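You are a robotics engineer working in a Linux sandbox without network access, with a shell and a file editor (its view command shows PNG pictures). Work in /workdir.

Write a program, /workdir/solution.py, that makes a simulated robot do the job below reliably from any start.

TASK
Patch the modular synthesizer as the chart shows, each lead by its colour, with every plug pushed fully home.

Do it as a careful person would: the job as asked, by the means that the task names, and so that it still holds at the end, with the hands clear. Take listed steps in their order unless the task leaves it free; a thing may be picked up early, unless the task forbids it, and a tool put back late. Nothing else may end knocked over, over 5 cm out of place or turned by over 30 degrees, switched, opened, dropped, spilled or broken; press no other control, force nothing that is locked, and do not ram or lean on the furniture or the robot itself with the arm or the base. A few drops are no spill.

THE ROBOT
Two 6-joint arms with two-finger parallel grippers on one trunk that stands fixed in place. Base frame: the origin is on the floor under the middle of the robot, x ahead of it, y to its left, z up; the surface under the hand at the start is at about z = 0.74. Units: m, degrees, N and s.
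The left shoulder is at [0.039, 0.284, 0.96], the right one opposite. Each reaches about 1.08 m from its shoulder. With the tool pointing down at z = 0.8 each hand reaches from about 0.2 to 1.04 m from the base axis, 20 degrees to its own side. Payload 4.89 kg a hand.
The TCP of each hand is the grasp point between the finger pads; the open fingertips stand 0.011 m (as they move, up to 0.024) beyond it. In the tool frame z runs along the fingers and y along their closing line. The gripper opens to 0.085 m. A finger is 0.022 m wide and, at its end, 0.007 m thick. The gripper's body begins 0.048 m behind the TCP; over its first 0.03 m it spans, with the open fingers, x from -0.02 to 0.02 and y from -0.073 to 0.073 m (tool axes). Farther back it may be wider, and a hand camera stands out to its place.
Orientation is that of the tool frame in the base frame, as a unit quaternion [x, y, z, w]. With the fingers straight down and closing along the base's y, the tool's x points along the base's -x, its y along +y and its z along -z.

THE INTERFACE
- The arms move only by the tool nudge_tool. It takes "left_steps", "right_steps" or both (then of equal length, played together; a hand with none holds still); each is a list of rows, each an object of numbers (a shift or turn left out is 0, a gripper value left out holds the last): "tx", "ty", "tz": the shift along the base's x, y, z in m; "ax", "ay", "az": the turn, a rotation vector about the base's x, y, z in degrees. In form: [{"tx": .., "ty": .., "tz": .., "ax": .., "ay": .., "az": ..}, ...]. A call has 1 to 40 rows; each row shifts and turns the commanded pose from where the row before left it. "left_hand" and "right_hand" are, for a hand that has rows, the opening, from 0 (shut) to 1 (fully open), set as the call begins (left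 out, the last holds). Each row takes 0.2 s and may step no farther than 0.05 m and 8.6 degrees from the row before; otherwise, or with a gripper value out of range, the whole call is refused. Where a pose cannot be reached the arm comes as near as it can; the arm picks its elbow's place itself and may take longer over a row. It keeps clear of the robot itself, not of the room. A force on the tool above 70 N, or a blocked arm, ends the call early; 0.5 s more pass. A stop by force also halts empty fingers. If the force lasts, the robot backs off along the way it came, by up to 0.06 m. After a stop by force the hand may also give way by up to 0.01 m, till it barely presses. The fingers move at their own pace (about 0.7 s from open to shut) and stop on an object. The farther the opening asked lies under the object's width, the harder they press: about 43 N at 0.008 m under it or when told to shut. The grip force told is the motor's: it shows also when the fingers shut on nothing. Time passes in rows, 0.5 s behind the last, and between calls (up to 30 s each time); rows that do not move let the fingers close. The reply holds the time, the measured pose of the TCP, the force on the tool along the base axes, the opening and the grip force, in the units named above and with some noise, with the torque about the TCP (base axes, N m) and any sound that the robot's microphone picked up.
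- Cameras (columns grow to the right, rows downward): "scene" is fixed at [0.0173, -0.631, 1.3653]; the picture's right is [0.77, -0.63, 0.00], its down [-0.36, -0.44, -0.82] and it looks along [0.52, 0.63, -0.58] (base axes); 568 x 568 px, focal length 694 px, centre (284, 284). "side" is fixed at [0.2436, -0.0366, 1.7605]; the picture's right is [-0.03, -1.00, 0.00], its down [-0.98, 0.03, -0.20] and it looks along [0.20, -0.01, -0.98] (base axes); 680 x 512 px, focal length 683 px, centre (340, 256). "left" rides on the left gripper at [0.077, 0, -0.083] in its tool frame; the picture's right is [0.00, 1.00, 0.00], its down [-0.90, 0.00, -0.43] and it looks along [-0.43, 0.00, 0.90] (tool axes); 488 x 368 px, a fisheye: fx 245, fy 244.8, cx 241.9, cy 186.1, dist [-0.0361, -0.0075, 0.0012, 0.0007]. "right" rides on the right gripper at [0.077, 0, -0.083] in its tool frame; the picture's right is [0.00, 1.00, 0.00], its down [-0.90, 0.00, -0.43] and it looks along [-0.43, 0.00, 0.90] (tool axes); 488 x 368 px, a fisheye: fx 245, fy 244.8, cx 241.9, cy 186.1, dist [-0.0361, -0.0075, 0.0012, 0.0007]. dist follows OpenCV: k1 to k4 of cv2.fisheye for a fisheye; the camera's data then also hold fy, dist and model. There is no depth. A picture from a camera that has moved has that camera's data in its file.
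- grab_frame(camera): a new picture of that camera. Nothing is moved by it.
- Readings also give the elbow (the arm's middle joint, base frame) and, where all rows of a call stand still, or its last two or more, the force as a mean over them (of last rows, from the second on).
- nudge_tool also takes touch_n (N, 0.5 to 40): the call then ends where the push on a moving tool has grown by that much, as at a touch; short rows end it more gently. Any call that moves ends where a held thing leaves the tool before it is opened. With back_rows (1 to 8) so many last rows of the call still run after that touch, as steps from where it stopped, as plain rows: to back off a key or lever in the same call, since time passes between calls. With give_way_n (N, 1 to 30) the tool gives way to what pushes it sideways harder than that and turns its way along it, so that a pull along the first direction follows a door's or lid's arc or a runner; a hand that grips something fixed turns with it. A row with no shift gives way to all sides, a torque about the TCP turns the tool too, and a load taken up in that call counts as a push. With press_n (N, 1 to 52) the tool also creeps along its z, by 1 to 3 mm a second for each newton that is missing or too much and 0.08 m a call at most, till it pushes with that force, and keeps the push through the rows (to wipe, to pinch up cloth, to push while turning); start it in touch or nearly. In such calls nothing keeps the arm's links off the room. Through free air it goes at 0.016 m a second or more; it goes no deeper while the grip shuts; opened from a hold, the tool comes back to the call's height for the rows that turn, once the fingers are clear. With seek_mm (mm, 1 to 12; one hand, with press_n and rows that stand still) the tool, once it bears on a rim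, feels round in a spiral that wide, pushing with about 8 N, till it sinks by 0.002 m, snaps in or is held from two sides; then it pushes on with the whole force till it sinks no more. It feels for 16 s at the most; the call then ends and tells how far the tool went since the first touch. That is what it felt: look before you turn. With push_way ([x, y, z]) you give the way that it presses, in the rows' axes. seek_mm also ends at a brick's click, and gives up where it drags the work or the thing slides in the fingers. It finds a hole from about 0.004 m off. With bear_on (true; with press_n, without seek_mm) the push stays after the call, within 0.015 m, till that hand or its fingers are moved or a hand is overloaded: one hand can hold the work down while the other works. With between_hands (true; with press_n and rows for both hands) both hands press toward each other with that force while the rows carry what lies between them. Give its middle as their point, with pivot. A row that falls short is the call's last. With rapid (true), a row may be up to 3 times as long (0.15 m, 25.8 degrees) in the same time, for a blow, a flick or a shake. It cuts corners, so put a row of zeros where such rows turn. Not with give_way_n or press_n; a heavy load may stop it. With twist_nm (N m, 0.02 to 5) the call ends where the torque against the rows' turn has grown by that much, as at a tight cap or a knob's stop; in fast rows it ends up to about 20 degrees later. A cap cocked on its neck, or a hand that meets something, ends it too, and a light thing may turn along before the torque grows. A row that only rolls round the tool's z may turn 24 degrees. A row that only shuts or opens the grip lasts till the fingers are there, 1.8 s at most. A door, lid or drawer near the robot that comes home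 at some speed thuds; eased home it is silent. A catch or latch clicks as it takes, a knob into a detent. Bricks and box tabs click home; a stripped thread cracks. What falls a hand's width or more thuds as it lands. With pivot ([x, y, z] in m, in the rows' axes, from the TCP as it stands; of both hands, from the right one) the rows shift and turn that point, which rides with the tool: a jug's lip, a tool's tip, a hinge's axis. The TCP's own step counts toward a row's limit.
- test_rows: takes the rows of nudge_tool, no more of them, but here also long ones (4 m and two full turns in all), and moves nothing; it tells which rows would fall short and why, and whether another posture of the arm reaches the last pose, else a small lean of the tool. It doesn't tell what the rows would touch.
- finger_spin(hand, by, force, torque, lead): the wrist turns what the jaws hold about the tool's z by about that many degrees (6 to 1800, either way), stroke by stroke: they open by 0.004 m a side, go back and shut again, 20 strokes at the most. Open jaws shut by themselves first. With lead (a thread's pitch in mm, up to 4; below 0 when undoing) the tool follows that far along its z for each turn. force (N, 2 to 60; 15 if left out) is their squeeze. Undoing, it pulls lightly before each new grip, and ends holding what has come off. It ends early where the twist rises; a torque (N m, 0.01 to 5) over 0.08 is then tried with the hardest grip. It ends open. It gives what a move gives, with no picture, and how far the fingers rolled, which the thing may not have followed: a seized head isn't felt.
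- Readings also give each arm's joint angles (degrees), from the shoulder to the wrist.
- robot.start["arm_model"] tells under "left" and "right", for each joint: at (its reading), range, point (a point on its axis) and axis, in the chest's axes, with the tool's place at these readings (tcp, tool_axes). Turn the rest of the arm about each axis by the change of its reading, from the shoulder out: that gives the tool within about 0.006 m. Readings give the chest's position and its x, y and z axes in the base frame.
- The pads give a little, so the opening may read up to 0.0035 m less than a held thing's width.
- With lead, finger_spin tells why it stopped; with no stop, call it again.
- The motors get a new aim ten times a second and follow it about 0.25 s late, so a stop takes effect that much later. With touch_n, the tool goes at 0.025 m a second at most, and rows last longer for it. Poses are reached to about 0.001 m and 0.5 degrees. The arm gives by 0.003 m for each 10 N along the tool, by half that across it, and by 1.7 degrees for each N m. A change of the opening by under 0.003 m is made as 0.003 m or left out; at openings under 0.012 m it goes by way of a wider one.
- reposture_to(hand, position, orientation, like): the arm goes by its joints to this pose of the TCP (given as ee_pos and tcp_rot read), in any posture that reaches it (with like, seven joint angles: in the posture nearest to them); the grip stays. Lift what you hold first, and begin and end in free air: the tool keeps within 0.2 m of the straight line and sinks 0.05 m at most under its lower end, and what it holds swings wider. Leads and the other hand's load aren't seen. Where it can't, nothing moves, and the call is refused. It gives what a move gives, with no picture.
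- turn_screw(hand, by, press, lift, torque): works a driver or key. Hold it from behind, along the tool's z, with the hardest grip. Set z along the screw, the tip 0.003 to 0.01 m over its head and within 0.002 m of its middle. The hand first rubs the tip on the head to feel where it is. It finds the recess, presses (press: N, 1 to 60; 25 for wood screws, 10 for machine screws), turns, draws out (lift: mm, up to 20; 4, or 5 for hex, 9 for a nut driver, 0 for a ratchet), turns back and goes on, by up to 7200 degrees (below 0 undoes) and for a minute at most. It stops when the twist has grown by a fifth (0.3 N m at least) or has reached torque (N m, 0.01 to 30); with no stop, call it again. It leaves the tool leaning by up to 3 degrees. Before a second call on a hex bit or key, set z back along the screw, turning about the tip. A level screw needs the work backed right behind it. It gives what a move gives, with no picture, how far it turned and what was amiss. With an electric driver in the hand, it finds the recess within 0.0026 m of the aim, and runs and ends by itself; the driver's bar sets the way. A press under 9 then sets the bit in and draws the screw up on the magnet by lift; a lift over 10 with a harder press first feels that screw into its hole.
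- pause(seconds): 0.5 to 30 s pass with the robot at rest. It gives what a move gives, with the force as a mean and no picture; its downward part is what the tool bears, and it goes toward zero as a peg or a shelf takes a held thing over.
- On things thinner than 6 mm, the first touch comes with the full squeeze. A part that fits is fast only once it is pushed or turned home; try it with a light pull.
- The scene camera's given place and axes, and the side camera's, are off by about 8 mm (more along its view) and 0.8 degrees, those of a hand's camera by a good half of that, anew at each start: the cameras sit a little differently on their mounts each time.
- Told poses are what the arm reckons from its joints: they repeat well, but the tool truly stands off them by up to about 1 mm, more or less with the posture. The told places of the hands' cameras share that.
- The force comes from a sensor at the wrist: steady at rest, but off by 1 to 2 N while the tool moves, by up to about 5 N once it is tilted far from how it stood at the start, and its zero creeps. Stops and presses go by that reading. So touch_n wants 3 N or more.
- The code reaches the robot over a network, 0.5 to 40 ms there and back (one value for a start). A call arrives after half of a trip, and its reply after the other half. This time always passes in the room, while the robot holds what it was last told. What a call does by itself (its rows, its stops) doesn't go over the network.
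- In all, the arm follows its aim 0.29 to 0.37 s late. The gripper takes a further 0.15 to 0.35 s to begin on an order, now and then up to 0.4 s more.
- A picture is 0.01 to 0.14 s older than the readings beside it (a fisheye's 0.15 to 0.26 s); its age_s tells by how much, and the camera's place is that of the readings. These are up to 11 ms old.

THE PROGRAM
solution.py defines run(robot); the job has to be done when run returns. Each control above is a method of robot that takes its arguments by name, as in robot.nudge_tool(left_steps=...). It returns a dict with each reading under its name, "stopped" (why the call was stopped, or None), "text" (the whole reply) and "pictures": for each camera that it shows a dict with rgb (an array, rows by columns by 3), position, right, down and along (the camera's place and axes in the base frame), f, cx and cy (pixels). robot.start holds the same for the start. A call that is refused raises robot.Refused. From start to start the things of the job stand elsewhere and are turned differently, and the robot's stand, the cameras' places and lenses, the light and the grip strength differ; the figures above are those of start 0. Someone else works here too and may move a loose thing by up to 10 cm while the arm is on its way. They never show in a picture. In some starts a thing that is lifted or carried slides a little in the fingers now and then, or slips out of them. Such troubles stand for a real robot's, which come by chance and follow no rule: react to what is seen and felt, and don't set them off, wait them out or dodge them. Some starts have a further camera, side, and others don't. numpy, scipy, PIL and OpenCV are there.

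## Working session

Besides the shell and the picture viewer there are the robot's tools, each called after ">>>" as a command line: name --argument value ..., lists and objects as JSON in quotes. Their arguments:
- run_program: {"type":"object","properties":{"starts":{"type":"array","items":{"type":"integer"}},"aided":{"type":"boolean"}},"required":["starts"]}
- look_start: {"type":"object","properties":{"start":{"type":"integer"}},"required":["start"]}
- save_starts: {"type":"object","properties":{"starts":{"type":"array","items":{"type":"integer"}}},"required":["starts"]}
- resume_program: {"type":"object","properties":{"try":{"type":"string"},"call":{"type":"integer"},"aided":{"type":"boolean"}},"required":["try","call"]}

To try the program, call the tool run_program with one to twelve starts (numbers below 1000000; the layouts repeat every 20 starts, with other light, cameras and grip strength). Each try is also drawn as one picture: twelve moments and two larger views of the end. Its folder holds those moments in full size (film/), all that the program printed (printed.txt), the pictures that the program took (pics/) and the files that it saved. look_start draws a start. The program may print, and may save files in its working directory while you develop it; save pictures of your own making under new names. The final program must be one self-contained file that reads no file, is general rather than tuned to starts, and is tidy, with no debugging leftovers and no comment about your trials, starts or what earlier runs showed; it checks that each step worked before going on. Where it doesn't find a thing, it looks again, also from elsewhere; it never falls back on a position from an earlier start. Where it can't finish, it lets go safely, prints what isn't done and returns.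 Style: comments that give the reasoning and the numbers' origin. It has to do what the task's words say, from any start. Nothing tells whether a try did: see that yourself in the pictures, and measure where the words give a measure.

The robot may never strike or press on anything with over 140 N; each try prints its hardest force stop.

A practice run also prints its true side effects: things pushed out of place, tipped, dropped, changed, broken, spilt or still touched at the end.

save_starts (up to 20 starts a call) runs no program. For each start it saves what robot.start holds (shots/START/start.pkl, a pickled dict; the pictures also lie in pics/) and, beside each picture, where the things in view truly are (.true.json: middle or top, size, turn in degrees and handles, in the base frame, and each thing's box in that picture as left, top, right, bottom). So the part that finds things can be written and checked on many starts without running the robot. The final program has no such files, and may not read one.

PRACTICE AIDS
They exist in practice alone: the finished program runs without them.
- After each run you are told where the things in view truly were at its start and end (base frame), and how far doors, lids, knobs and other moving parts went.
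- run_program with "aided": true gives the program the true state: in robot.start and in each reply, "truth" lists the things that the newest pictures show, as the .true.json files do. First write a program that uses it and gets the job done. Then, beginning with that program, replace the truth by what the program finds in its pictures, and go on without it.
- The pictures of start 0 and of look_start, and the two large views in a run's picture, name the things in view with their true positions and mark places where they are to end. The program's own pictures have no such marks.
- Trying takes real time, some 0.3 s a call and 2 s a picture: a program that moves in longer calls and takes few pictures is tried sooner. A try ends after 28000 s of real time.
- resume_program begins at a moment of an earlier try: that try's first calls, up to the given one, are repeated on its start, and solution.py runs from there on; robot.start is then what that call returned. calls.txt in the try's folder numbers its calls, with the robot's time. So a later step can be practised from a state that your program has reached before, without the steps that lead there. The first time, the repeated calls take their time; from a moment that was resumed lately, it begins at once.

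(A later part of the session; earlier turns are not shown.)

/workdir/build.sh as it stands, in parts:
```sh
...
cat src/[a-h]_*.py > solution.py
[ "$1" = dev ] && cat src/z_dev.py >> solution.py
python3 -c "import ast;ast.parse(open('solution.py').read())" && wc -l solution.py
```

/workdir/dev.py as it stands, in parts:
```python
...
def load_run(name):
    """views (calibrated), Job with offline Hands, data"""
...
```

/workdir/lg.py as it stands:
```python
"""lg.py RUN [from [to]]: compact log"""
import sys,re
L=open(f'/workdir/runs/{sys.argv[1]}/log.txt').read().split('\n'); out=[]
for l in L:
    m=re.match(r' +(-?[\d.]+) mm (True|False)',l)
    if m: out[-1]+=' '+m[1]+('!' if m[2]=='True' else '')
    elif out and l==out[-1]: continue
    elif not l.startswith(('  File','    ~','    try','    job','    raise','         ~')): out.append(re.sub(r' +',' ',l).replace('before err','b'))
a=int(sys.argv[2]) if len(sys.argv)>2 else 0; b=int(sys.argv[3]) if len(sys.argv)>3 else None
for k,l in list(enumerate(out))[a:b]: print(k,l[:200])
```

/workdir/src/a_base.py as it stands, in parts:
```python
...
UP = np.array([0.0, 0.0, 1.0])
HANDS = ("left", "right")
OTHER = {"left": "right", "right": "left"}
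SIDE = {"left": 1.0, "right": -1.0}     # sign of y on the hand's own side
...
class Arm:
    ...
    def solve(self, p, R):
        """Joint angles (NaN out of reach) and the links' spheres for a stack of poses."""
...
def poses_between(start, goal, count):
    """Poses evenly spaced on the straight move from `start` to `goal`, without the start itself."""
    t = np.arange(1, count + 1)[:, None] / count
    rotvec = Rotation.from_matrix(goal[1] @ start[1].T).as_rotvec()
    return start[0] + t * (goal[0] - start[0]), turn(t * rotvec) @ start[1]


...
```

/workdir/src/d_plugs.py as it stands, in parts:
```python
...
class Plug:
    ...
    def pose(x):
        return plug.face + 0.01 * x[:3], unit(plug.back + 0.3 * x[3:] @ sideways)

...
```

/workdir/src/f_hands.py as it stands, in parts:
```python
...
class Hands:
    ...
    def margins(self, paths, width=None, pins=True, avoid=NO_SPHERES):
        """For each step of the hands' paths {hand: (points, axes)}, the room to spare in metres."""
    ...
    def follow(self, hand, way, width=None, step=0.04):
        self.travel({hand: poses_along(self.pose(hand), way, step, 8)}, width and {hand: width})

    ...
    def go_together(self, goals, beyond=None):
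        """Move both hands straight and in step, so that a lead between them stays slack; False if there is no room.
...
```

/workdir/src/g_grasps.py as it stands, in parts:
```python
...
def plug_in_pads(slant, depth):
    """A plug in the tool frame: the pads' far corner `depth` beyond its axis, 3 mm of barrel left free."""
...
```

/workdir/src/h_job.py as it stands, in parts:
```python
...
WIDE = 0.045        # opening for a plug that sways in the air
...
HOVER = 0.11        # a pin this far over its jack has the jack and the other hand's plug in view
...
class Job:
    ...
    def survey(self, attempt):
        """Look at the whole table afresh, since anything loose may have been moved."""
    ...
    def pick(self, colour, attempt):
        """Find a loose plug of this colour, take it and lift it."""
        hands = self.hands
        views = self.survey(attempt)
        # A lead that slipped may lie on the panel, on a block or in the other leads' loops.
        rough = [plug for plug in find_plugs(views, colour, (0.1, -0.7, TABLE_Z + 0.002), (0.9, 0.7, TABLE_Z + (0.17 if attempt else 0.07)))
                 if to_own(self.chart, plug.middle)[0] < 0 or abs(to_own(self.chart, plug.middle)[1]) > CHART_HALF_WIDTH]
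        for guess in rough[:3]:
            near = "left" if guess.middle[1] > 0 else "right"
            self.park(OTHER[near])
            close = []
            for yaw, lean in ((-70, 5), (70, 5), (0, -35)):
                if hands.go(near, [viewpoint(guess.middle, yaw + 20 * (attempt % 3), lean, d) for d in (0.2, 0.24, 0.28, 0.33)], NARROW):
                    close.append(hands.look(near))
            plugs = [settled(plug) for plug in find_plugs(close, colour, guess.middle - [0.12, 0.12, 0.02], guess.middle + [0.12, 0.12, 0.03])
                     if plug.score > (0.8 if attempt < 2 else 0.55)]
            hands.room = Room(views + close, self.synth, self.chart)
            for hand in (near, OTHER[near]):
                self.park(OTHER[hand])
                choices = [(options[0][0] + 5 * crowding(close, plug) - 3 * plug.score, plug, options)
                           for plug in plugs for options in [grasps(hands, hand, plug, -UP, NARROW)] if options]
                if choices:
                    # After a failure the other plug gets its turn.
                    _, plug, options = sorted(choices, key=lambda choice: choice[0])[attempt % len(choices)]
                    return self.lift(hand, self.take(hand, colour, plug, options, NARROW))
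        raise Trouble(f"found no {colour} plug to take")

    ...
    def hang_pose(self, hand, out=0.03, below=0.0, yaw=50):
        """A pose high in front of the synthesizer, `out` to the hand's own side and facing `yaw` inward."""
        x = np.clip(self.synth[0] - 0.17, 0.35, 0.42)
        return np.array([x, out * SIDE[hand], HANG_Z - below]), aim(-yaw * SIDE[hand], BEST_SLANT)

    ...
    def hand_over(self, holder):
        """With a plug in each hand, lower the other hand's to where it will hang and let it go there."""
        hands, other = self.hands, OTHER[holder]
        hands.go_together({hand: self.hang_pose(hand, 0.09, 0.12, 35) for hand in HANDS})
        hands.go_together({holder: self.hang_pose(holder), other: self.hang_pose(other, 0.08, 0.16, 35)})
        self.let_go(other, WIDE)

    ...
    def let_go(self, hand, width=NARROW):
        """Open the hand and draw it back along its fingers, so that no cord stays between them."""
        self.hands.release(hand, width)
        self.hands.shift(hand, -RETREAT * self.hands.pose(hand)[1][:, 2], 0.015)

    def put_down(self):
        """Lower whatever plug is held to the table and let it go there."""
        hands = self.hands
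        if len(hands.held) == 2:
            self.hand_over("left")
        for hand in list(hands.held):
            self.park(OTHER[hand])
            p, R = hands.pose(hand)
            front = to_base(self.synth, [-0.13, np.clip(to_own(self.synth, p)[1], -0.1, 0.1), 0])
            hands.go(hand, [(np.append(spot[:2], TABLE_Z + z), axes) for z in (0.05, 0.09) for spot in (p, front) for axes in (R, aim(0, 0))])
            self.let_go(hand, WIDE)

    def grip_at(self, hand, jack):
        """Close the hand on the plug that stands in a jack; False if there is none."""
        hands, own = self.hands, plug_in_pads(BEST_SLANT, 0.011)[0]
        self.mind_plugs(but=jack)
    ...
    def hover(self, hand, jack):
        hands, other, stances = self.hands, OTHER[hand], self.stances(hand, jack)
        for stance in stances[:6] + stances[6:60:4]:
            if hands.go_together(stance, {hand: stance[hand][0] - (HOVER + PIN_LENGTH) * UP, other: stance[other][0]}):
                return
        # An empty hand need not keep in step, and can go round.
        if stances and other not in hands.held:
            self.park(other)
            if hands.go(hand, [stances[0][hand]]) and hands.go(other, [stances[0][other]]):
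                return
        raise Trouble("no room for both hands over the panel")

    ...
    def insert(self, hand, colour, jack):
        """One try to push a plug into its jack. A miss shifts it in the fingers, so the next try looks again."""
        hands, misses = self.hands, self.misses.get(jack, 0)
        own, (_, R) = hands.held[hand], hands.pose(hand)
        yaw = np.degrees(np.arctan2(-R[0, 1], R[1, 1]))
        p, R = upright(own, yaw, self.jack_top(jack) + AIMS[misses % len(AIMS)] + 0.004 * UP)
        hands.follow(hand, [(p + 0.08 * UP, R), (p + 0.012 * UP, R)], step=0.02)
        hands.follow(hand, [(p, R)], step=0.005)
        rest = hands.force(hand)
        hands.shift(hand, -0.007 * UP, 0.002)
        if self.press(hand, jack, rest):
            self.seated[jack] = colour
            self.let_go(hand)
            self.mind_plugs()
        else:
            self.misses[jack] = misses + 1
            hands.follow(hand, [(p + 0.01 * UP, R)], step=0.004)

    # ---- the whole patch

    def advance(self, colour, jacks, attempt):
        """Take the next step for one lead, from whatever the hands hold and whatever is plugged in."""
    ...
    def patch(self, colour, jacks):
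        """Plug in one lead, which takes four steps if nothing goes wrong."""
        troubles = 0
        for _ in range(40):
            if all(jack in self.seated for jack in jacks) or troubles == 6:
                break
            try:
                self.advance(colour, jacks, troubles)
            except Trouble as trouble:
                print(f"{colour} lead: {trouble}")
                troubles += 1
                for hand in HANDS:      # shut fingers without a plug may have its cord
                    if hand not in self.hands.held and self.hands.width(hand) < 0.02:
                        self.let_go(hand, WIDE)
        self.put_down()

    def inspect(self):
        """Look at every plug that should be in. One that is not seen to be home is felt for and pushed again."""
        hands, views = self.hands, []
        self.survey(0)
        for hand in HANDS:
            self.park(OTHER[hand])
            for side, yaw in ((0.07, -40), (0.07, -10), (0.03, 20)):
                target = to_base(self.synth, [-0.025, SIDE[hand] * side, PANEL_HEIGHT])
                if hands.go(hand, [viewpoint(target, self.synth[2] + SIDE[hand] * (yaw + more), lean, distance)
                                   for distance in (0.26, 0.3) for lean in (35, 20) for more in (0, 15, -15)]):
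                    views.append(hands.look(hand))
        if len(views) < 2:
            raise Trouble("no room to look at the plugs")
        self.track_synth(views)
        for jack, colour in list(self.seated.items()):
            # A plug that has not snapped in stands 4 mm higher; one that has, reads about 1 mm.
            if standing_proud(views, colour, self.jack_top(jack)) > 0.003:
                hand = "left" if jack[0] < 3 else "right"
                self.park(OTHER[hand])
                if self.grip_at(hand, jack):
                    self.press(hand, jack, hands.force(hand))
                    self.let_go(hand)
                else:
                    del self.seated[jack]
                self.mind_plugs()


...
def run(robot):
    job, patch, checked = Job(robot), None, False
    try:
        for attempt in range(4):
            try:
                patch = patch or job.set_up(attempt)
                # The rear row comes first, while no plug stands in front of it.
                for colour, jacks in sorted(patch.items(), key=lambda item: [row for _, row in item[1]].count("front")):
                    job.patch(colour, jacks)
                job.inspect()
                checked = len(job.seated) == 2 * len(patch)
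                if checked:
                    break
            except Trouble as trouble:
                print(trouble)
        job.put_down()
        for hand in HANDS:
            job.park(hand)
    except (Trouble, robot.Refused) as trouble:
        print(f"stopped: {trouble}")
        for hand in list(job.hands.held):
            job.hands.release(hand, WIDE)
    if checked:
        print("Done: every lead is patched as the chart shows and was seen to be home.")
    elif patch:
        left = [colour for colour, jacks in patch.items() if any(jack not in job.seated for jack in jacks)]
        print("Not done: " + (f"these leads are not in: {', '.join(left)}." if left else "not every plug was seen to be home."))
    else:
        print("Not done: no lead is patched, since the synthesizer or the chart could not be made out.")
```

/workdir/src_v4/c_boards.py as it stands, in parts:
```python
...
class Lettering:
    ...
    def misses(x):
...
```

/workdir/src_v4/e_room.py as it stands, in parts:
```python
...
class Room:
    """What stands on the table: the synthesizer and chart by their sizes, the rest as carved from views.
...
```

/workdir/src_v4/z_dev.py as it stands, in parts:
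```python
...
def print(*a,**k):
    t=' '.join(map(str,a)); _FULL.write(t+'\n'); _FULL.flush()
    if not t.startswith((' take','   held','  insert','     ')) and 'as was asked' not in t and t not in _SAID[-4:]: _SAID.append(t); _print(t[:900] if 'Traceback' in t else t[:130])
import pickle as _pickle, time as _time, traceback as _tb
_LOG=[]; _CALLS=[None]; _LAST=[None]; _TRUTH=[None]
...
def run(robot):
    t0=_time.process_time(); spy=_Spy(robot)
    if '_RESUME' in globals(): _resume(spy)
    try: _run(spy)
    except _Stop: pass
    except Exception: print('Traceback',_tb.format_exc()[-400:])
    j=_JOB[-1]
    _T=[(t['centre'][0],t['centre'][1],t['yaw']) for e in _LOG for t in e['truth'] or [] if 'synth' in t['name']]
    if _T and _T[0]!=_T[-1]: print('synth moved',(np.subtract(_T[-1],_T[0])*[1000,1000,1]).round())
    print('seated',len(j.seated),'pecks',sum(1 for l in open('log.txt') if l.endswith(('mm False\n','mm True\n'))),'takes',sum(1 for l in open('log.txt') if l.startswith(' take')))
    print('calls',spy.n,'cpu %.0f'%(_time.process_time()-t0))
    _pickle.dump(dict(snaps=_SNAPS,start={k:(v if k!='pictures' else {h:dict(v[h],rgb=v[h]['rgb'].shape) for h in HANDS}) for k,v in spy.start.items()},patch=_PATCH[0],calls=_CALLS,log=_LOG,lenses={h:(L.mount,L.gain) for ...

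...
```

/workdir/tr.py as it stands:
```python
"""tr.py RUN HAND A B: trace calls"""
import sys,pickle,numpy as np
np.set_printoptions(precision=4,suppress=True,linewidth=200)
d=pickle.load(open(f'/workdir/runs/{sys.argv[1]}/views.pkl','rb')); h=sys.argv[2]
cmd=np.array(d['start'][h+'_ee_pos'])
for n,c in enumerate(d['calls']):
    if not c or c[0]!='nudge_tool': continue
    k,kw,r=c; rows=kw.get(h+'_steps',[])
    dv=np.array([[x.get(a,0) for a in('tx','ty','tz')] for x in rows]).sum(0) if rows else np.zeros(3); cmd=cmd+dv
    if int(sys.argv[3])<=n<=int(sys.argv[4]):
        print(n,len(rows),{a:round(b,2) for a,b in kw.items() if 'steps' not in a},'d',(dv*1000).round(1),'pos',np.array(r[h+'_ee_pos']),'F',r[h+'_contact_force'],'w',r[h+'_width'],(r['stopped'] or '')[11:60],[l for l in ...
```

```bash
cd /workdir && cat >> dev.py <<'E'
def put_call(job,n):
    r=job.calls[n][2]; job.hands.reading=dict(job.hands.reading,**r)
E
cat > t12.py <<'E'
exec(open('dev.py').read())
vs,job=load_run('034_start12'); H=job.hands
job.hands.room=Room(vs[164:170],job.synth,job.chart) if 0 else Room(vs[0:6],job.synth,job.chart); put_call(job,968)
H.held={h:plug_in_pads(48,0.009)[0] for h in HANDS}
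for goals in ({hand: job.hang_pose(hand, 0.09, 0.12, 35) for hand in HANDS},{'right': job.hang_pose('right'), 'left': job.hang_pose('left', 0.08, 0.16, 35)}):
    paths={h:poses_between(H.pose(h),goals[h],14) for h in HANDS}
    print((1000*H.margins(paths)).round())
    print(H.arms['right'].solve(*paths['right'])[0][::3].round())
print(H.pose('right')[1])
E
python3 t12.py; python3 tr.py 034_start6 right 283 292 | cut -c1-150;  python3 tr.py 034_start6 left 283 292 | cut -c1-150
```

```text
[21.  9. 12.  1. -4.  5. 22. 33. 47. 54. 51. 48. 46. 43.]
[[ 56.  15. 112. 116. 139.  26.]
 [ 53.   5. 120. 132. 132.  15.]
 [ 48.  -4. 126. 144. 122.   7.]
 [ 41. -14. 132. 152. 108.   1.]
 [ 31. -24. 136. 155.  91.  -4.]]
[ 10.  -9.  -9. -29. -24. -23.  -6.   5.   4.  18.  41.  41.  38.  35.]
[[ 56.  15. 112. 116. 139.  24.]
 [ 53.   3. 116. 128. 130.  11.]
 [ 49.  -7. 118. 135. 118.   0.]
 [ 42. -16. 119. 138. 102.  -8.]
 [ 33. -22. 118. 137.  82. -13.]]
[[-0.7835 -0.3071  0.5402]
 [-0.6132  0.5228 -0.5921]
 [-0.1006 -0.7952 -0.5979]]
283 0 {'touch_n': 8} d [0. 0. 0.] pos [ 0.3831 -0.0299  1.2205] F [1.7, 1.2, -0.6] w 0.0116  
284 0 {'left_hand': 0.0} d [0. 0. 0.] pos [ 0.3831 -0.0299  1.2205] F [2.0, 1.1, -0.7] w 0.0116  
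286 9 {} d [   0.   -60.1 -120.5] pos [ 0.383  -0.0901  1.0998] F [1.7, 2.1, -0.4] w 0.0116  
288 7 {} d [  0.1  10.1 -39.8] pos [ 0.3829 -0.0795  1.0599] F [1.8, 1.5, -0.6] w 0.0116  
289 6 {'right_hand': 0.53} d [0. 0. 0.] pos [ 0.383  -0.0796  1.0599] F [1.2, 1.4, -0.6] w 0.0456  ['heard: thud']
290 6 {} d [-34.6 -24.4  42.5] pos [ 0.3486 -0.1044  1.102 ] F [2.4, 1.4, -0.4] w 0.0456  
292 10 {} d [  51.4 -315.6   -2. ] pos [ 0.4  -0.42  1.1 ] F [-0.1, 0.3, 0.0] w 0.0456  
283 12 {'touch_n': 8} d [ 31.7 -31.7   3.6] pos [0.429  0.0388 0.9089] F [-0.7, 1.3, 0.6] w 0.0452  
284 6 {'left_hand': 0.0} d [0. 0. 0.] pos [0.429  0.0388 0.9089] F [-0.6, 1.3, 0.5] w 0.012  
286 9 {} d [-45.9  51.2 191.1] pos [0.3826 0.0902 1.1004] F [-0.8, 1.7, -0.2] w 0.012  
288 7 {} d [  0.5 -60.2 119.6] pos [0.3833 0.03   1.2199] F [-0.4, 0.7, -0.5] w 0.012  
289 0 {'right_hand': 0.53} d [0. 0. 0.] pos [0.3833 0.03   1.2199] F [-0.4, 0.8, -0.1] w 0.012  ['heard: thud']
290 0 {} d [0. 0. 0.] pos [0.3832 0.0299 1.2199] F [-0.5, 0.2, -0.1] w 0.012  
292 0 {} d [0. 0. 0.] pos [0.3834 0.0299 1.2199] F [-0.6, 0.9, 0.5] w 0.012  
```

```bash
cd /workdir && python3 - <<'E'
def sub(f,a,b):
    s=open(f).read(); assert s.count(a)==1,(f,a,s.count(a)); open(f,'w').write(s.replace(a,b))
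J='src/h_job.py'
sub(J,'''        hands.go_together({hand: self.hang_pose(hand, 0.09, 0.12, 35) for hand in HANDS})
        hands.go_together({holder: self.hang_pose(holder), other: self.hang_pose(other, 0.08, 0.16, 35)})
''','''        for out, below, yaw in ((0.09, 0.12, 35), (0.11, 0.12, 35), (0.11, 0.16, 60), (0.11, 0.08, 10)):
            if hands.go_together({hand: self.hang_pose(hand, out, below, yaw) for hand in HANDS}):
                break
        for out, below in ((0.06, 0.2), (0.08, 0.16)):
            if hands.go_together({holder: self.hang_pose(holder), other: self.hang_pose(other, out, below, 35)}):
                break
''')
sub(J,'''        hands, other, stances = self.hands, OTHER[hand], self.stances(hand, jack)
        for stance''','''        """Take up a stance over a jack; after every three misses another one, whose errors will differ."""
        hands, other, stances = self.hands, OTHER[hand], self.stances(hand, jack)
        first = 7 * (self.misses.get(jack, 0) // 3) % max(len(stances), 1)
        stances = stances[first:] + stances[:first]
        for stance''')
sub(J,'''            hands.follow(hand, [(p + 0.01 * UP, R)], step=0.004)
''','''            hands.follow(hand, [(p + 0.01 * UP, R)], step=0.004)
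            if self.misses[jack] % 7 == 0:      # something is amiss with the grip that the pictures don't show
                hands.follow(hand, [(p + HOVER * UP, R)], step=0.02)
                self.put_down()
''')
sub(J,'''        for _ in range(40):
            if all(jack in self.seated for jack in jacks) or troubles == 6:''','''        for _ in range(60):
            if all(jack in self.seated for jack in jacks) or troubles == 12:''')
sub(J,'''                        self.let_go(hand, WIDE)
        self.put_down()
''','''                        self.let_go(hand, WIDE)
                if troubles % 4 == 0:
                    self.put_down()
        self.put_down()
''')
sub(J,'def inspect(self):','def inspect(self, attempt):')
sub(J,'self.survey(0)','self.survey(attempt)')
sub(J,'self.synth[2] + SIDE[hand] * (yaw + more), lean, distance)','self.synth[2] + SIDE[hand] * (yaw + more + 10 * attempt), lean, distance)')
sub(J,'for jack, colour in list(self.seated.items()):','for jack, colour in reversed(list(self.seated.items())):')
sub(J,'job.inspect()','job.inspect(attempt)')
sub('src/z_dev.py',"import pickle as _pickle","import pickle as _pickle")
s=open('src/z_dev.py').read()
s=s.replace("    print('seated',len(j.seated)","""    _Z=[t['centre'][2] for e in _LOG[-6:] for t in e['truth'] or [] if t['name'].endswith('plug')]
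    if _Z: print('plug z',min(_Z),max(_Z))
    print('seated',len(j.seated)""")
open('src/z_dev.py','w').write(s)
E
./build.sh dev && python3 -c "import solution"
```

```text
1744 solution.py
```

>>> run_program --starts '[12,18,0,1,2,5]' --aided true

```text
start 12: the program ran to its end; ended at 1375 s after 922 calls; force stops 0; side effects: none; picture: runs/035_start12/film.png
truly, at the start (base frame, m): yellow lead middle [0.474, 0.192, 0.743]; yellow plug middle [0.379, 0.154, 0.746], turned -57.0 degrees; yellow plug middle [0.402, 0.121, 0.746], turned -57.0 degrees; green lead middle [0.489, -0.38, 0.743]; green plug middle [0.407, -0.323, 0.746], turned -119.0 degrees; green plug middle [0.387, -0.358, 0.746], turned -119.0 degrees; red lead middle [0.546, 0.223, 0.744]; red plug middle [0.471, 0.292, 0.746], turned -120.0 degrees; red plug middle [0.45, 0.258, 0.746], turned -121.0 degrees; blue lead middle [0.469, -0.256, 0.743]; blue plug middle [0.375, -0.217, 0.746], turned -101.0 degrees; blue plug middle [0.368, -0.256, 0.746], turned -101.0 degrees; orange lead middle [0.355, -0.164, 0.743]; orange plug middle [0.357, -0.074, 0.746], turned -174.0 degrees; orange plug middle [0.318, -0.078, 0.746], turned -174.0 degrees; patch chart middle [0.78, -0.151, 0.873], turned -103.0 degrees
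truly, at the end (base frame, m): yellow lead middle [0.529, 0.105, 0.83]; yellow plug middle [0.479, 0.13, 0.802], turned -100.0 degrees; yellow plug middle [0.467, 0.076, 0.803], turned -1.0 degrees; green lead middle [0.451, 0.087, 0.819]; green plug middle [0.456, 0.02, 0.803], turned 18.0 degrees; green plug middle [0.518, 0.122, 0.803], turned -173.0 degrees; red lead middle [0.537, -0.006, 0.872]; red plug middle [0.484, -0.042, 0.803], turned 27.0 degrees; red plug middle [0.507, 0.067, 0.803], turned -132.0 degrees; blue lead middle [0.537, -0.042, 0.857]; blue plug middle [0.472, -0.097, 0.803], turned 24.0 degrees; blue plug middle [0.499, 0.039, 0.801], turned 26.0 degrees; orange lead middle [0.457, -0.112, 0.842]; orange plug middle [0.444, -0.034, 0.803], turned 92.0 degrees; orange plug middle [0.433, -0.089, 0.803], turned -87.0 degrees; orange block middle [0.415, -0.51, 0.785], turned -96.0 degrees
   [call 352 ['heard: pop']]
   MOVED v62 [-35.1  68.1 -13. ]
   PROUD blue inf v124
no free way to a plug in the panel
   PROUD blue inf v136
   PROUD blue inf v148
   PROUD blue inf v160
Not done: not every plug was seen to be home.
synth moved [-35.  68. -13.]
plug z 0.801 0.803
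seated 10 pecks 10 takes 13
calls 922 cpu 147

start 18: the program ran to its end; ended at 2598 s after 1722 calls; force stops 1, the hardest at 70 N; side effects: gc oil tipped; gc oil was pushed out of place; picture: runs/035_start18/film.png
truly, at the start (base frame, m): yellow lead middle [0.387, 0.234, 0.743]; yellow plug middle [0.291, 0.269, 0.746], turned -99.0 degrees; yellow plug middle [0.285, 0.23, 0.746], turned -99.0 degrees; green lead middle [0.432, -0.276, 0.743]; green plug middle [0.341, -0.235, 0.746], turned -107.0 degrees; green plug middle [0.329, -0.273, 0.746], turned -107.0 degrees; red lead middle [0.365, 0.382, 0.743]; red plug middle [0.263, 0.371, 0.746], turned -73.0 degrees; red plug middle [0.275, 0.333, 0.746], turned -73.0 degrees; blue lead middle [0.454, -0.189, 0.743]; blue plug middle [0.37, -0.132, 0.746], turned -113.0 degrees; blue plug middle [0.354, -0.169, 0.746], turned -113.0 degrees; orange lead middle [0.332, -0.069, 0.743]; orange plug middle [0.312, 0.032, 0.746], turned -143.0 degrees; orange plug middle [0.28, 0.008, 0.746], turned -143.0 degrees; polish bottle middle [0.545, 0.475, 0.795], turned -75.0 degrees
truly, at the end (base frame, m): yellow lead middle [0.238, 0.595, 0.745]; yellow plug middle [0.178, 0.621, 0.691], turned -155.0 degrees; yellow plug middle [0.319, 0.634, 0.748], turned 136.0 degrees; green lead middle [0.315, 0.489, 0.865]; green plug middle [0.254, 0.436, 0.803], turned 98.0 degrees; green plug middle [0.295, 0.548, 0.803], turned 120.0 degrees; red lead middle [0.347, 0.432, 0.829]; red plug middle [0.293, 0.38, 0.803], turned 48.0 degrees; red plug middle [0.294, 0.492, 0.803], turned -98.0 degrees; blue lead middle [0.343, 0.385, 0.83]; blue plug middle [0.293, 0.436, 0.803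], turned -177.0 degrees; blue plug middle [0.292, 0.324, 0.803], turned -8.0 degrees; orange lead middle [0.208, 0.359, 0.832]; orange plug middle [0.252, 0.324, 0.803], turned -6.0 degrees; orange plug middle [0.253, 0.38, 0.803], turned 177.0 degrees; orange block middle [0.365, -0.41, 0.785], turned -96.0 degrees
e right hand
   CAUGHT c634 [0.32 0.14 0.78] [-2.9  1.1 -1.2]
   ASIDE [ 0.   -0.    0.01] [-1.66  1.14 -1.95]
   CAUGHT c962 [0.31 0.27 0.83] [ 2.6  0.2 -2.4]
   [call 965 ['heard: thud']]
yellow lead: the plug slipped out of the left hand
   MOVED v162 [-1.3  2.5  0.2]
   CAUGHT c1020 [0.3  0.22 0.79] [ 3.5 -0.5 -2.2]
   [call 1023 stopped: row 11 (left hand): the held thing left the tool]
   [call 1023 ['heard: thud']]
yellow lead: the plug slipped out of the left hand
   MOVED v175 [-9.9 -0.   3.7]
   CAUGHT c1064 [0.29 0.26 0.79] [ 3.8 -4.  -2.2]
   ASIDE [-0.01  0.24  0.03] [  2.9  -10.36  -3.48]
   CAUGHT c1073 [0.27 0.5  0.87] [ 2.9 -9.5 -8.2]
yellow lead: the cord is caught
   LOST v185 [0. 0. 0.]
   CAUGHT c1119 [0.29 0.54 0.83] [ 0.5 -4.6 -2.6]
   ASIDE [-0.    0.02  0.03] [-2.5 -2.6 -0.2]
   CAUGHT c1125 [0.29 0.55 0.83] [ 1.6 -9.7 -5.3]
yellow lead: the cord is caught
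   LOST v195 [0. 0. 0.]
   CAUGHT c1171 [0.32 0.56 0.83] [-0.5 -7.7 -3.6]
   ASIDE [0.   0.01 0.03] [-2.4 -3.7 -0.1]
   CAUGHT c1177 [0.32 0.57 0.84] [  0.3 -11.3  -5.7]
yellow lead: the cord is caught
   LOST v205 [0. 0. 0.]
   CAUGHT c1223 [0.35 0.56 0.82] [-2.  -8.6 -4.7]
   ASIDE [-0.    0.05  0.06] [-0.9  0.3  0.4]
   CAUGHT c1229 [0.35 0.62 0.87] [ 0.2 -8.3 -8.2]
yellow lead: the cord is caught
   LOST v215 [0. 0. 0.]
yellow lead: the right hand missed the yellow plug
   LOST v225 [0. 0. 0.]
   CAUGHT c1325 [0.27 0.5  0.81] [ 3.7  1.2 -1.4]
   [call 1328 stopped: row 38 (left hand): the held thing left the tool]
yellow lead: the plug slipped out of the left hand
   LOST v237 [0. 0. 0.]
   CAUGHT c1385 [0.22 0.58 0.8 ] [ 4.1 -2.4 -2.3]
   ASIDE [-0.    0.07  0.03] [-2.9 -0.5 -1.3]
   CAUGHT c1392 [0.21 0.65 0.85] [ 2.4 -8.5 -8.5]
yellow lead: the cord is caught
   LOST v250 [0. 0. 0.]
yellow lead: the right hand missed the yellow plug
   LOST v260 [0. 0. 0.]
yellow lead: found no yellow plug to take
   LOST v275 [0. 0. 0.]
   LOST v288 [0. 0. 0.]
   LOST v292 [0. 0. 0.]
   PROUD orange inf v292
   PROUD green inf v292
no free way to a plug in the panel
green lead: no free way to a plug in the panel
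   LOST v300 [0. 0. 0.]
orange lead: found no orange plug to take
orange lead: no free way for the left hand
yellow lead: no free way for the left hand
no free way for the left hand
green lead: no free way to a plug in the panel
Not done: these leads are not in: orange, yellow, green.
synth moved [-142.  370.    7.]
plug z 0.691 0.803
seated 5 pecks 10 takes 27
calls 1722 cpu 321

start 0: the program ran to its end; ended at 1247 s after 803 calls; force stops 0; side effects: none; picture: runs/035_start0/film.png
truly, at the start (base frame, m): yellow lead middle [0.35, 0.212, 0.743]; yellow plug middle [0.251, 0.189, 0.746], turned -66.0 degrees; yellow plug middle [0.268, 0.153, 0.746], turned -66.0 degrees; green lead middle [0.513, -0.376, 0.743]; green plug middle [0.438, -0.306, 0.746], turned -122.0 degrees; green plug middle [0.417, -0.34, 0.746], turned -122.0 degrees; red lead middle [0.537, 0.312, 0.743]; red plug middle [0.435, 0.32, 0.746], turned -83.0 degrees; red plug middle [0.44, 0.28, 0.746], turned -83.0 degrees; blue lead middle [0.409, -0.173, 0.743]; blue plug middle [0.312, -0.142, 0.746], turned -96.0 degrees; blue plug middle [0.308, -0.182, 0.746], turned -96.0 degrees; orange lead middle [0.223, -0.15, 0.743]; orange plug middle [0.277, -0.064, 0.746], turned 159.0 degrees; orange plug middle [0.24, -0.05, 0.746], turned 159.0 degrees; polish bottle middle [0.545, 0.375, 0.795], turned -75.0 degrees
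truly, at the end (base frame, m): yellow lead middle [0.472, 0.048, 0.89]; yellow plug middle [0.448, 0.019, 0.803], turned 71.0 degrees; yellow plug middle [0.435, 0.074, 0.803], turned -98.0 degrees; green lead middle [0.493, 0.029, 0.888]; green plug middle [0.461, -0.035, 0.803], turned -60.0 degrees; green plug middle [0.474, 0.083, 0.803], turned 147.0 degrees; red lead middle [0.456, -0.037, 0.823]; red plug middle [0.513, -0.081, 0.803], turned 72.0 degrees; red plug middle [0.487, 0.028, 0.803], turned -164.0 degrees; blue lead middle [0.545, -0.051, 0.875]; blue plug middle [0.5, -0.026, 0.803], turned -2.0 degrees; blue plug middle [0.526, -0.135, 0.803], turned -73.0 degrees; orange lead middle [0.477, -0.115, 0.899]; orange plug middle [0.487, -0.144, 0.802], turned 8.0 degrees; orange plug middle [0.474, -0.09, 0.803], turned 134.0 degrees; orange block middle [0.365, -0.51, 0.785], turned -96.0 degrees
   CAUGHT c244 [ 0.33 -0.18  0.84] [ 3.2  0.6 -2.1]
   ASIDE [ 0.18 -0.17  0.06] [-2.15 -1.17  0.36]
Done: every lead is patched as the chart shows and was seen to be home.
synth moved [2. 0. 0.]
plug z 0.802 0.803
seated 10 pecks 14 takes 12
calls 803 cpu 141

start 1: the program ran to its end; ended at 1090 s after 724 calls; force stops 0; side effects: none; picture: runs/035_start1/film.png
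truly, at the start (base frame, m): yellow lead middle [0.378, 0.285, 0.743]; yellow plug middle [0.278, 0.27, 0.746], turned -70.0 degrees; yellow plug middle [0.291, 0.233, 0.746], turned -70.0 degrees; green lead middle [0.348, -0.086, 0.743]; green plug middle [0.249, -0.109, 0.746], turned -66.0 degrees; green plug middle [0.265, -0.146, 0.746], turned -66.0 degrees; red lead middle [0.517, 0.339, 0.743]; red plug middle [0.424, 0.38, 0.746], turned -103.0 degrees; red plug middle [0.415, 0.341, 0.746], turned -103.0 degrees; blue lead middle [0.413, -0.241, 0.743]; blue plug middle [0.342, -0.168, 0.746], turned -124.0 degrees; blue plug middle [0.32, -0.201, 0.746], turned -124.0 degrees; orange lead middle [0.331, 0.023, 0.743]; orange plug middle [0.313, 0.123, 0.746], turned -159.0 degrees; orange plug middle [0.276, 0.109, 0.746], turned -159.0 degrees; polish bottle middle [0.545, 0.475, 0.795], turned -75.0 degrees
truly, at the end (base frame, m): yellow lead middle [0.463, 0.16, 0.882]; yellow plug middle [0.426, 0.129, 0.803], turned 67.0 degrees; yellow plug middle [0.419, 0.184, 0.802], turned -90.0 degrees; green lead middle [0.5, 0.122, 0.847]; green plug middle [0.459, 0.189, 0.803], turned -151.0 degrees; green plug middle [0.433, 0.073, 0.803], turned -66.0 degrees; red lead middle [0.524, 0.088, 0.828]; red plug middle [0.466, 0.134, 0.802], turned -102.0 degrees; red plug middle [0.479, 0.023, 0.803], turned -2.0 degrees; blue lead middle [0.507, 0.032, 0.886]; blue plug middle [0.486, -0.033, 0.803], turned -65.0 degrees; blue plug middle [0.473, 0.078, 0.803], turned 121.0 degrees; orange lead middle [0.45, -0.015, 0.896]; orange plug middle [0.447, -0.038, 0.803], turned 41.0 degrees; orange plug middle [0.44, 0.018, 0.803], turned -107.0 degrees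; oil bottle middle [0.38, 0.47, 0.783], turned -75.0 degrees
Done: every lead is patched as the chart shows and was seen to be home.
plug z 0.802 0.803
seated 10 pecks 11 takes 10
calls 724 cpu 121

start 2: the program ran to its end; ended at 1091 s after 711 calls; force stops 0; side effects: none; picture: runs/035_start2/film.png
truly, at the start (base frame, m): yellow lead middle [0.529, 0.167, 0.743]; yellow plug middle [0.429, 0.148, 0.746], turned -68.0 degrees; yellow plug middle [0.444, 0.111, 0.746], turned -68.0 degrees; green lead middle [0.446, -0.352, 0.743]; green plug middle [0.348, -0.382, 0.746], turned -61.0 degrees; green plug middle [0.368, -0.417, 0.746], turned -61.0 degrees; red lead middle [0.398, 0.194, 0.743]; red plug middle [0.303, 0.157, 0.746], turned -57.0 degrees; red plug middle [0.325, 0.123, 0.746], turned -57.0 degrees; blue lead middle [0.565, -0.351, 0.743]; blue plug middle [0.479, -0.297, 0.746], turned -110.0 degrees; blue plug middle [0.465, -0.335, 0.746], turned -110.0 degrees; orange lead middle [0.369, -0.165, 0.743]; orange plug middle [0.39, -0.066, 0.746], turned 179.0 degrees; orange plug middle [0.35, -0.065, 0.746], turned 179.0 degrees; orange block middle [0.575, -0.56, 0.785], turned -80.0 degrees
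truly, at the end (base frame, m): yellow lead middle [0.512, 0.005, 0.864]; yellow plug middle [0.458, 0.001, 0.802], turned -84.0 degrees; yellow plug middle [0.477, -0.051, 0.802], turned 26.0 degrees; green lead middle [0.54, -0.032, 0.87]; green plug middle [0.497, -0.104, 0.803], turned -48.0 degrees; green plug middle [0.495, 0.015, 0.803], turned -177.0 degrees; red lead middle [0.566, -0.081, 0.885]; red plug middle [0.554, -0.142, 0.803], turned 88.0 degrees; red plug middle [0.515, -0.037, 0.803], turned -89.0 degrees; blue lead middle [0.58, -0.128, 0.884]; blue plug middle [0.573, -0.195, 0.803], turned -83.0 degrees; blue plug middle [0.534, -0.09, 0.803], turned 157.0 degrees; orange lead middle [0.581, -0.192, 0.85]; orange plug middle [0.516, -0.156, 0.803], turned 152.0 degrees; orange plug middle [0.535, -0.209, 0.803], turned -54.0 degrees; orange block middle [0.415, -0.56, 0.785], turned -96.0 degrees
Done: every lead is patched as the chart shows and was seen to be home.
plug z 0.802 0.803
seated 10 pecks 11 takes 10
calls 711 cpu 120

start 5: the program ran to its end; ended at 1176 s after 775 calls; force stops 0; side effects: none; picture: runs/035_start5/film.png
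truly, at the start (base frame, m): yellow lead middle [0.37, 0.261, 0.744]; yellow plug middle [0.271, 0.24, 0.746], turned -68.0 degrees; yellow plug middle [0.285, 0.203, 0.746], turned -67.0 degrees; green lead middle [0.497, -0.238, 0.743]; green plug middle [0.398, -0.262, 0.746], turned -65.0 degrees; green plug middle [0.415, -0.298, 0.746], turned -65.0 degrees; red lead middle [0.399, 0.32, 0.744]; red plug middle [0.299, 0.347, 0.746], turned -95.0 degrees; red plug middle [0.3, 0.309, 0.746], turned -94.0 degrees; blue lead middle [0.531, -0.163, 0.743]; blue plug middle [0.431, -0.149, 0.746], turned -87.0 degrees; blue plug middle [0.433, -0.188, 0.746], turned -87.0 degrees; orange lead middle [0.289, 0.03, 0.743]; orange plug middle [0.304, 0.131, 0.746], turned -178.0 degrees; orange plug middle [0.264, 0.129, 0.746], turned -178.0 degrees; polish bottle middle [0.545, 0.425, 0.795], turned -75.0 degrees
truly, at the end (base frame, m): yellow lead middle [0.468, 0.11, 0.87]; yellow plug middle [0.419, 0.145, 0.803], turned 74.0 degrees; yellow plug middle [0.416, 0.089, 0.803], turned -155.0 degrees; green lead middle [0.485, 0.068, 0.857]; green plug middle [0.459, 0.142, 0.803], turned -179.0 degrees; green plug middle [0.412, 0.033, 0.803], turned -75.0 degrees; red lead middle [0.504, 0.019, 0.856]; red plug middle [0.448, -0.025, 0.803], turned 27.0 degrees; red plug middle [0.455, 0.086, 0.803], turned -126.0 degrees; blue lead middle [0.501, -0.032, 0.856]; blue plug middle [0.452, 0.03, 0.803], turned 180.0 degrees; blue plug middle [0.444, -0.081, 0.803], turned -70.0 degrees; orange lead middle [0.416, -0.06, 0.895]; orange plug middle [0.404, -0.079, 0.803], turned -7.0 degrees; orange plug middle [0.408, -0.023, 0.803], turned -122.0 degrees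; orange block middle [0.365, -0.46, 0.785], turned -96.0 degrees
yellow lead: the left hand missed the yellow plug
Done: every lead is patched as the chart shows and was seen to be home.
plug z 0.803 0.803
seated 10 pecks 12 takes 11
calls 775 cpu 139
```

```bash
cd /workdir; python3 lg.py 035_start12 0 32 | cut -c1-150; echo; python3 lg.py 035_start18 26 75 | cut -c1-130 | grep -v "held v"
```

```text
0  take c89 v27 red left [0.44 0.263 0.746] 0.99 err [-0.5 -0.6 0. ] tilt 90/89 cost -0.90 slant 45 skew 0
1  up c115 [0.47 0.25 1.16] [-0.3 -0.2 -0. ]
2  take c127 v30 red right [ 0.413 -0.009 0.941] 0.98 err [ 0.2 -0.2 1.2] tilt 5/3 cost -1.26 slant 45 skew 0
3  held v31 l [ 6.9 0. 34.7] slant 45 lat 0 s 0.62 err [-0.1 -0.3 0.8] tilt 0/0
4  held v31 r [12.3 0.2 29.8] slant 48 lat -1 s 0.53 err [-0.2 -1.2 0.4] tilt 3/2
5  insert c137 left (1, 'rear') yaw -19 16.8!
6  held v33 r [12.7 -0.2 30.2] slant 47 lat -0 s 0.56 err [-0.2 -0.9 0.2] tilt 1/1
7  insert c160 right (3, 'rear') yaw 21 14.5!
8  take c211 v44 blue left [ 0.357 -0.255 0.746] 0.99 err [-0.2 -0.8 0. ] tilt 90/90 cost -0.03 slant 53 skew 20
9  up c237 [ 0.37 -0.26 1.16] [-0.3 0.4 -0.2]
10  take c249 v47 blue right [ 0.429 -0.028 0.909] 0.86 err [0.9 0.9 0.9] tilt 9/4 cost -1.14 slant 45 skew 0
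11  take c273 v50 blue left [0.374 0.021 0.957] 0.97 err [0.2 0.7 1.2] tilt 11/9 cost -1.26 slant 45 skew 0
12  held v51 r [13.2 -0.2 28.5] slant 51 lat 0 s 0.59 err [ 0.2 -0.2 0.3] tilt 6/6
13  held v51 l [ 4.1 -0.6 37.3] slant 41 lat 3 s 0.51 err [ 0.3 -0.6 -0.6] tilt 5/3
14  take c301 v55 blue left [0.375 0.021 0.954] 0.98 err [-0.4 -0.5 -0.5] tilt 9/9 cost -1.26 slant 45 skew 0
15  held v56 r [12.9 0.2 29.3] slant 50 lat -1 s 0.58 err [-0.3 -0.8 -0.1] tilt 5/5
16  held v56 l [10.4 0.1 29.5] slant 46 lat 0 s 0.47 err [-0.9 0.3 0.3] tilt 1/2
17  insert c312 left (2, 'rear') yaw -19 13.1!
18  held v58 r [13.5 -0.2 28.7] slant 51 lat -0 s 0.53 err [-0.8 -0.8 0. ] tilt 1/1
19  insert c333 right (4, 'rear') yaw 6 13.8!
20  [call 352 ['heard: pop']]
21  MOVED v62 [-35.1 68.1 -13. ]
22  take c381 v69 green right [ 0.398 -0.318 0.746] 0.99 err [ 0.3 -0.5 0. ] tilt 90/90 cost 0.10 slant 90 skew 0
23  up c407 [ 0.41 -0.33 1.16] [-0.7 0.1 -0.7]
24  take c423 v73 green left [0.408 0.024 0.919] 0.84 err [ 0.4 -2.1 0.1] tilt 16/8 cost -0.95 slant 45 skew 0
25  take c447 v76 green right [ 0.384 -0.011 0.952] 0.93 err [0.2 0.5 1.8] tilt 19/21 cost -1.26 slant 45 skew 0
26  held v77 l [11.5 0.7 27.8] slant 51 lat -0 s 0.49 err [0.2 0.4 0.9] tilt 7/8
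27  held v77 r [12.7 -0.5 29.3] slant 48 lat -1 s 0.47 err [-0.9 -0.6 -0.5] tilt 3/4
28  insert c457 left (0, 'rear') yaw -32 12.4!
29  held v79 r [12.6 -0.5 29. ] slant 48 lat 0 s 0.48 err [ 0. -0.6 0.4] tilt 1/1
30  insert c478 right (2, 'front') yaw 8 13.3!
31  take c526 v90 orange right [ 0.317 -0.069 0.746] 0.99 err [ 0.6 -1. 0. ] tilt 90/90 cost -0.75 slant 45 skew 0

26  [call 426 ['heard: thud']]
27 green lead: the plug slipped out of the right hand
28  [call 434 stopped: row 19 (left hand): touch as was asked]
29  MOVED v76 [-19.6 44.8 7.8]
30  take c483 v86 green left [0.416 0.221 0.803] 0.93 err [ 0.9 -0.3 7.7] tilt 8/1 cost -0.75 slant 45 skew 0
31  [call 490 ['heard: pop']]
32  up c506 [0.42 0.21 1.16] [-0.2 0.5 -0.4]
33  take c518 v89 green right [ 0.368 -0.023 0.943] 0.98 err [0.6 0.9 0.3] tilt 35/33 cost -1.26 slant 45 skew 0
35  take c554 v96 green left [0.326 0.012 0.949] 0.60 err [-0.9 -0.4 1. ] tilt 44/44 cost -0.95 slant 45 skew 0
36  [call 562 stopped: row 16 (left hand): the force on the tool passed its limit at 70 N (the readings are from after the stop)]
37 green lead: the left hand fell short (stopped in row 16 (left hand): the force on the tool passed its limit at 70 N (the readin
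39  insert c566 left (0, 'rear') yaw 10 8.4
40  [c582 short [] right goal [0.398 0.07 0.946] z [ 0.58 0.4 -0.71] off [-1. 3. 4.] 0.8 deg J [ 46. 16. 0. 128. 190. 98. 8.] ]
41 green lead: the right hand fell short (out of reach)
43  insert c586 left (0, 'rear') yaw 10
44  [c587 short [] left goal [0.396 0.22 0.849] z [ 0.76 0.14 -0.63] off [-1. 1. 3.] 3.1 deg J [ 26. 33. 0. 158. 237. 115. 25.] ]
45 green lead: the left hand fell short (out of reach)
46  [call 589 stopped: row 12 (right hand): the held thing left the tool]
47 the plug slipped out of the right hand
48  take c627 v110 green left [0.343 0.155 0.746] 0.86 err [0.2 0.3 0. ] tilt 90/90 cost -0.12 slant 45 skew 20
49  CAUGHT c634 [0.32 0.14 0.78] [-2.9 1.1 -1.2]
50  ASIDE [ 0. -0. 0.01] [-1.66 1.14 -1.95]
51  up c655 [0.32 0.14 1.16] [-0.1 1.6 -0.3]
52  take c667 v113 green right [ 0.33 -0.006 0.949] 0.98 err [ 0.2 1.2 -0.5] tilt 25/27 cost -1.26 slant 45 skew 0
54  take c695 v118 green left [0.372 0.014 0.987] 0.86 err [-0.8 1.7 1.8] tilt 45/44 cost -0.79 slant 45 skew 0
56  insert c706 left (0, 'rear') yaw -80 17.4!
58  insert c728 right (2, 'front') yaw 19 13.5!
59  take c777 v132 orange left [0.274 0.016 0.746] 0.99 err [ 0.1 -0.4 0. ] tilt 90/90 cost -0.27 slant 53 skew 10
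60  up c803 [ 0.29 -0.01 1.16] [-0.6 0.1 0.7]
61  take c815 v135 orange right [ 0.386 -0.038 0.94 ] 0.98 err [ 0.7 -0.2 -0.5] tilt 16/15 cost -0.95 slant 45 skew 0
64  take c843 v140 orange left [0.363 0.019 0.976] 0.98 err [-0.6 -0.1 0.1] tilt 40/40 cost -1.26 slant 45 skew 0
67  take c872 v145 orange left [0.361 0.013 0.973] 0.98 err [-0.1 -0.8 0. ] tilt 39/39 cost -1.26 slant 45 skew 0
70  insert c883 left (3, 'front') yaw -21 13.3!
72  insert c904 right (4, 'front') yaw 19 13.9!
73  take c953 v159 yellow left [0.281 0.271 0.746] 0.99 err [0.2 0. 0. ] tilt 90/91 cost -0.09 slant 53 skew 20
74  CAUGHT c962 [0.31 0.27 0.83] [ 2.6 0.2 -2.4]
```

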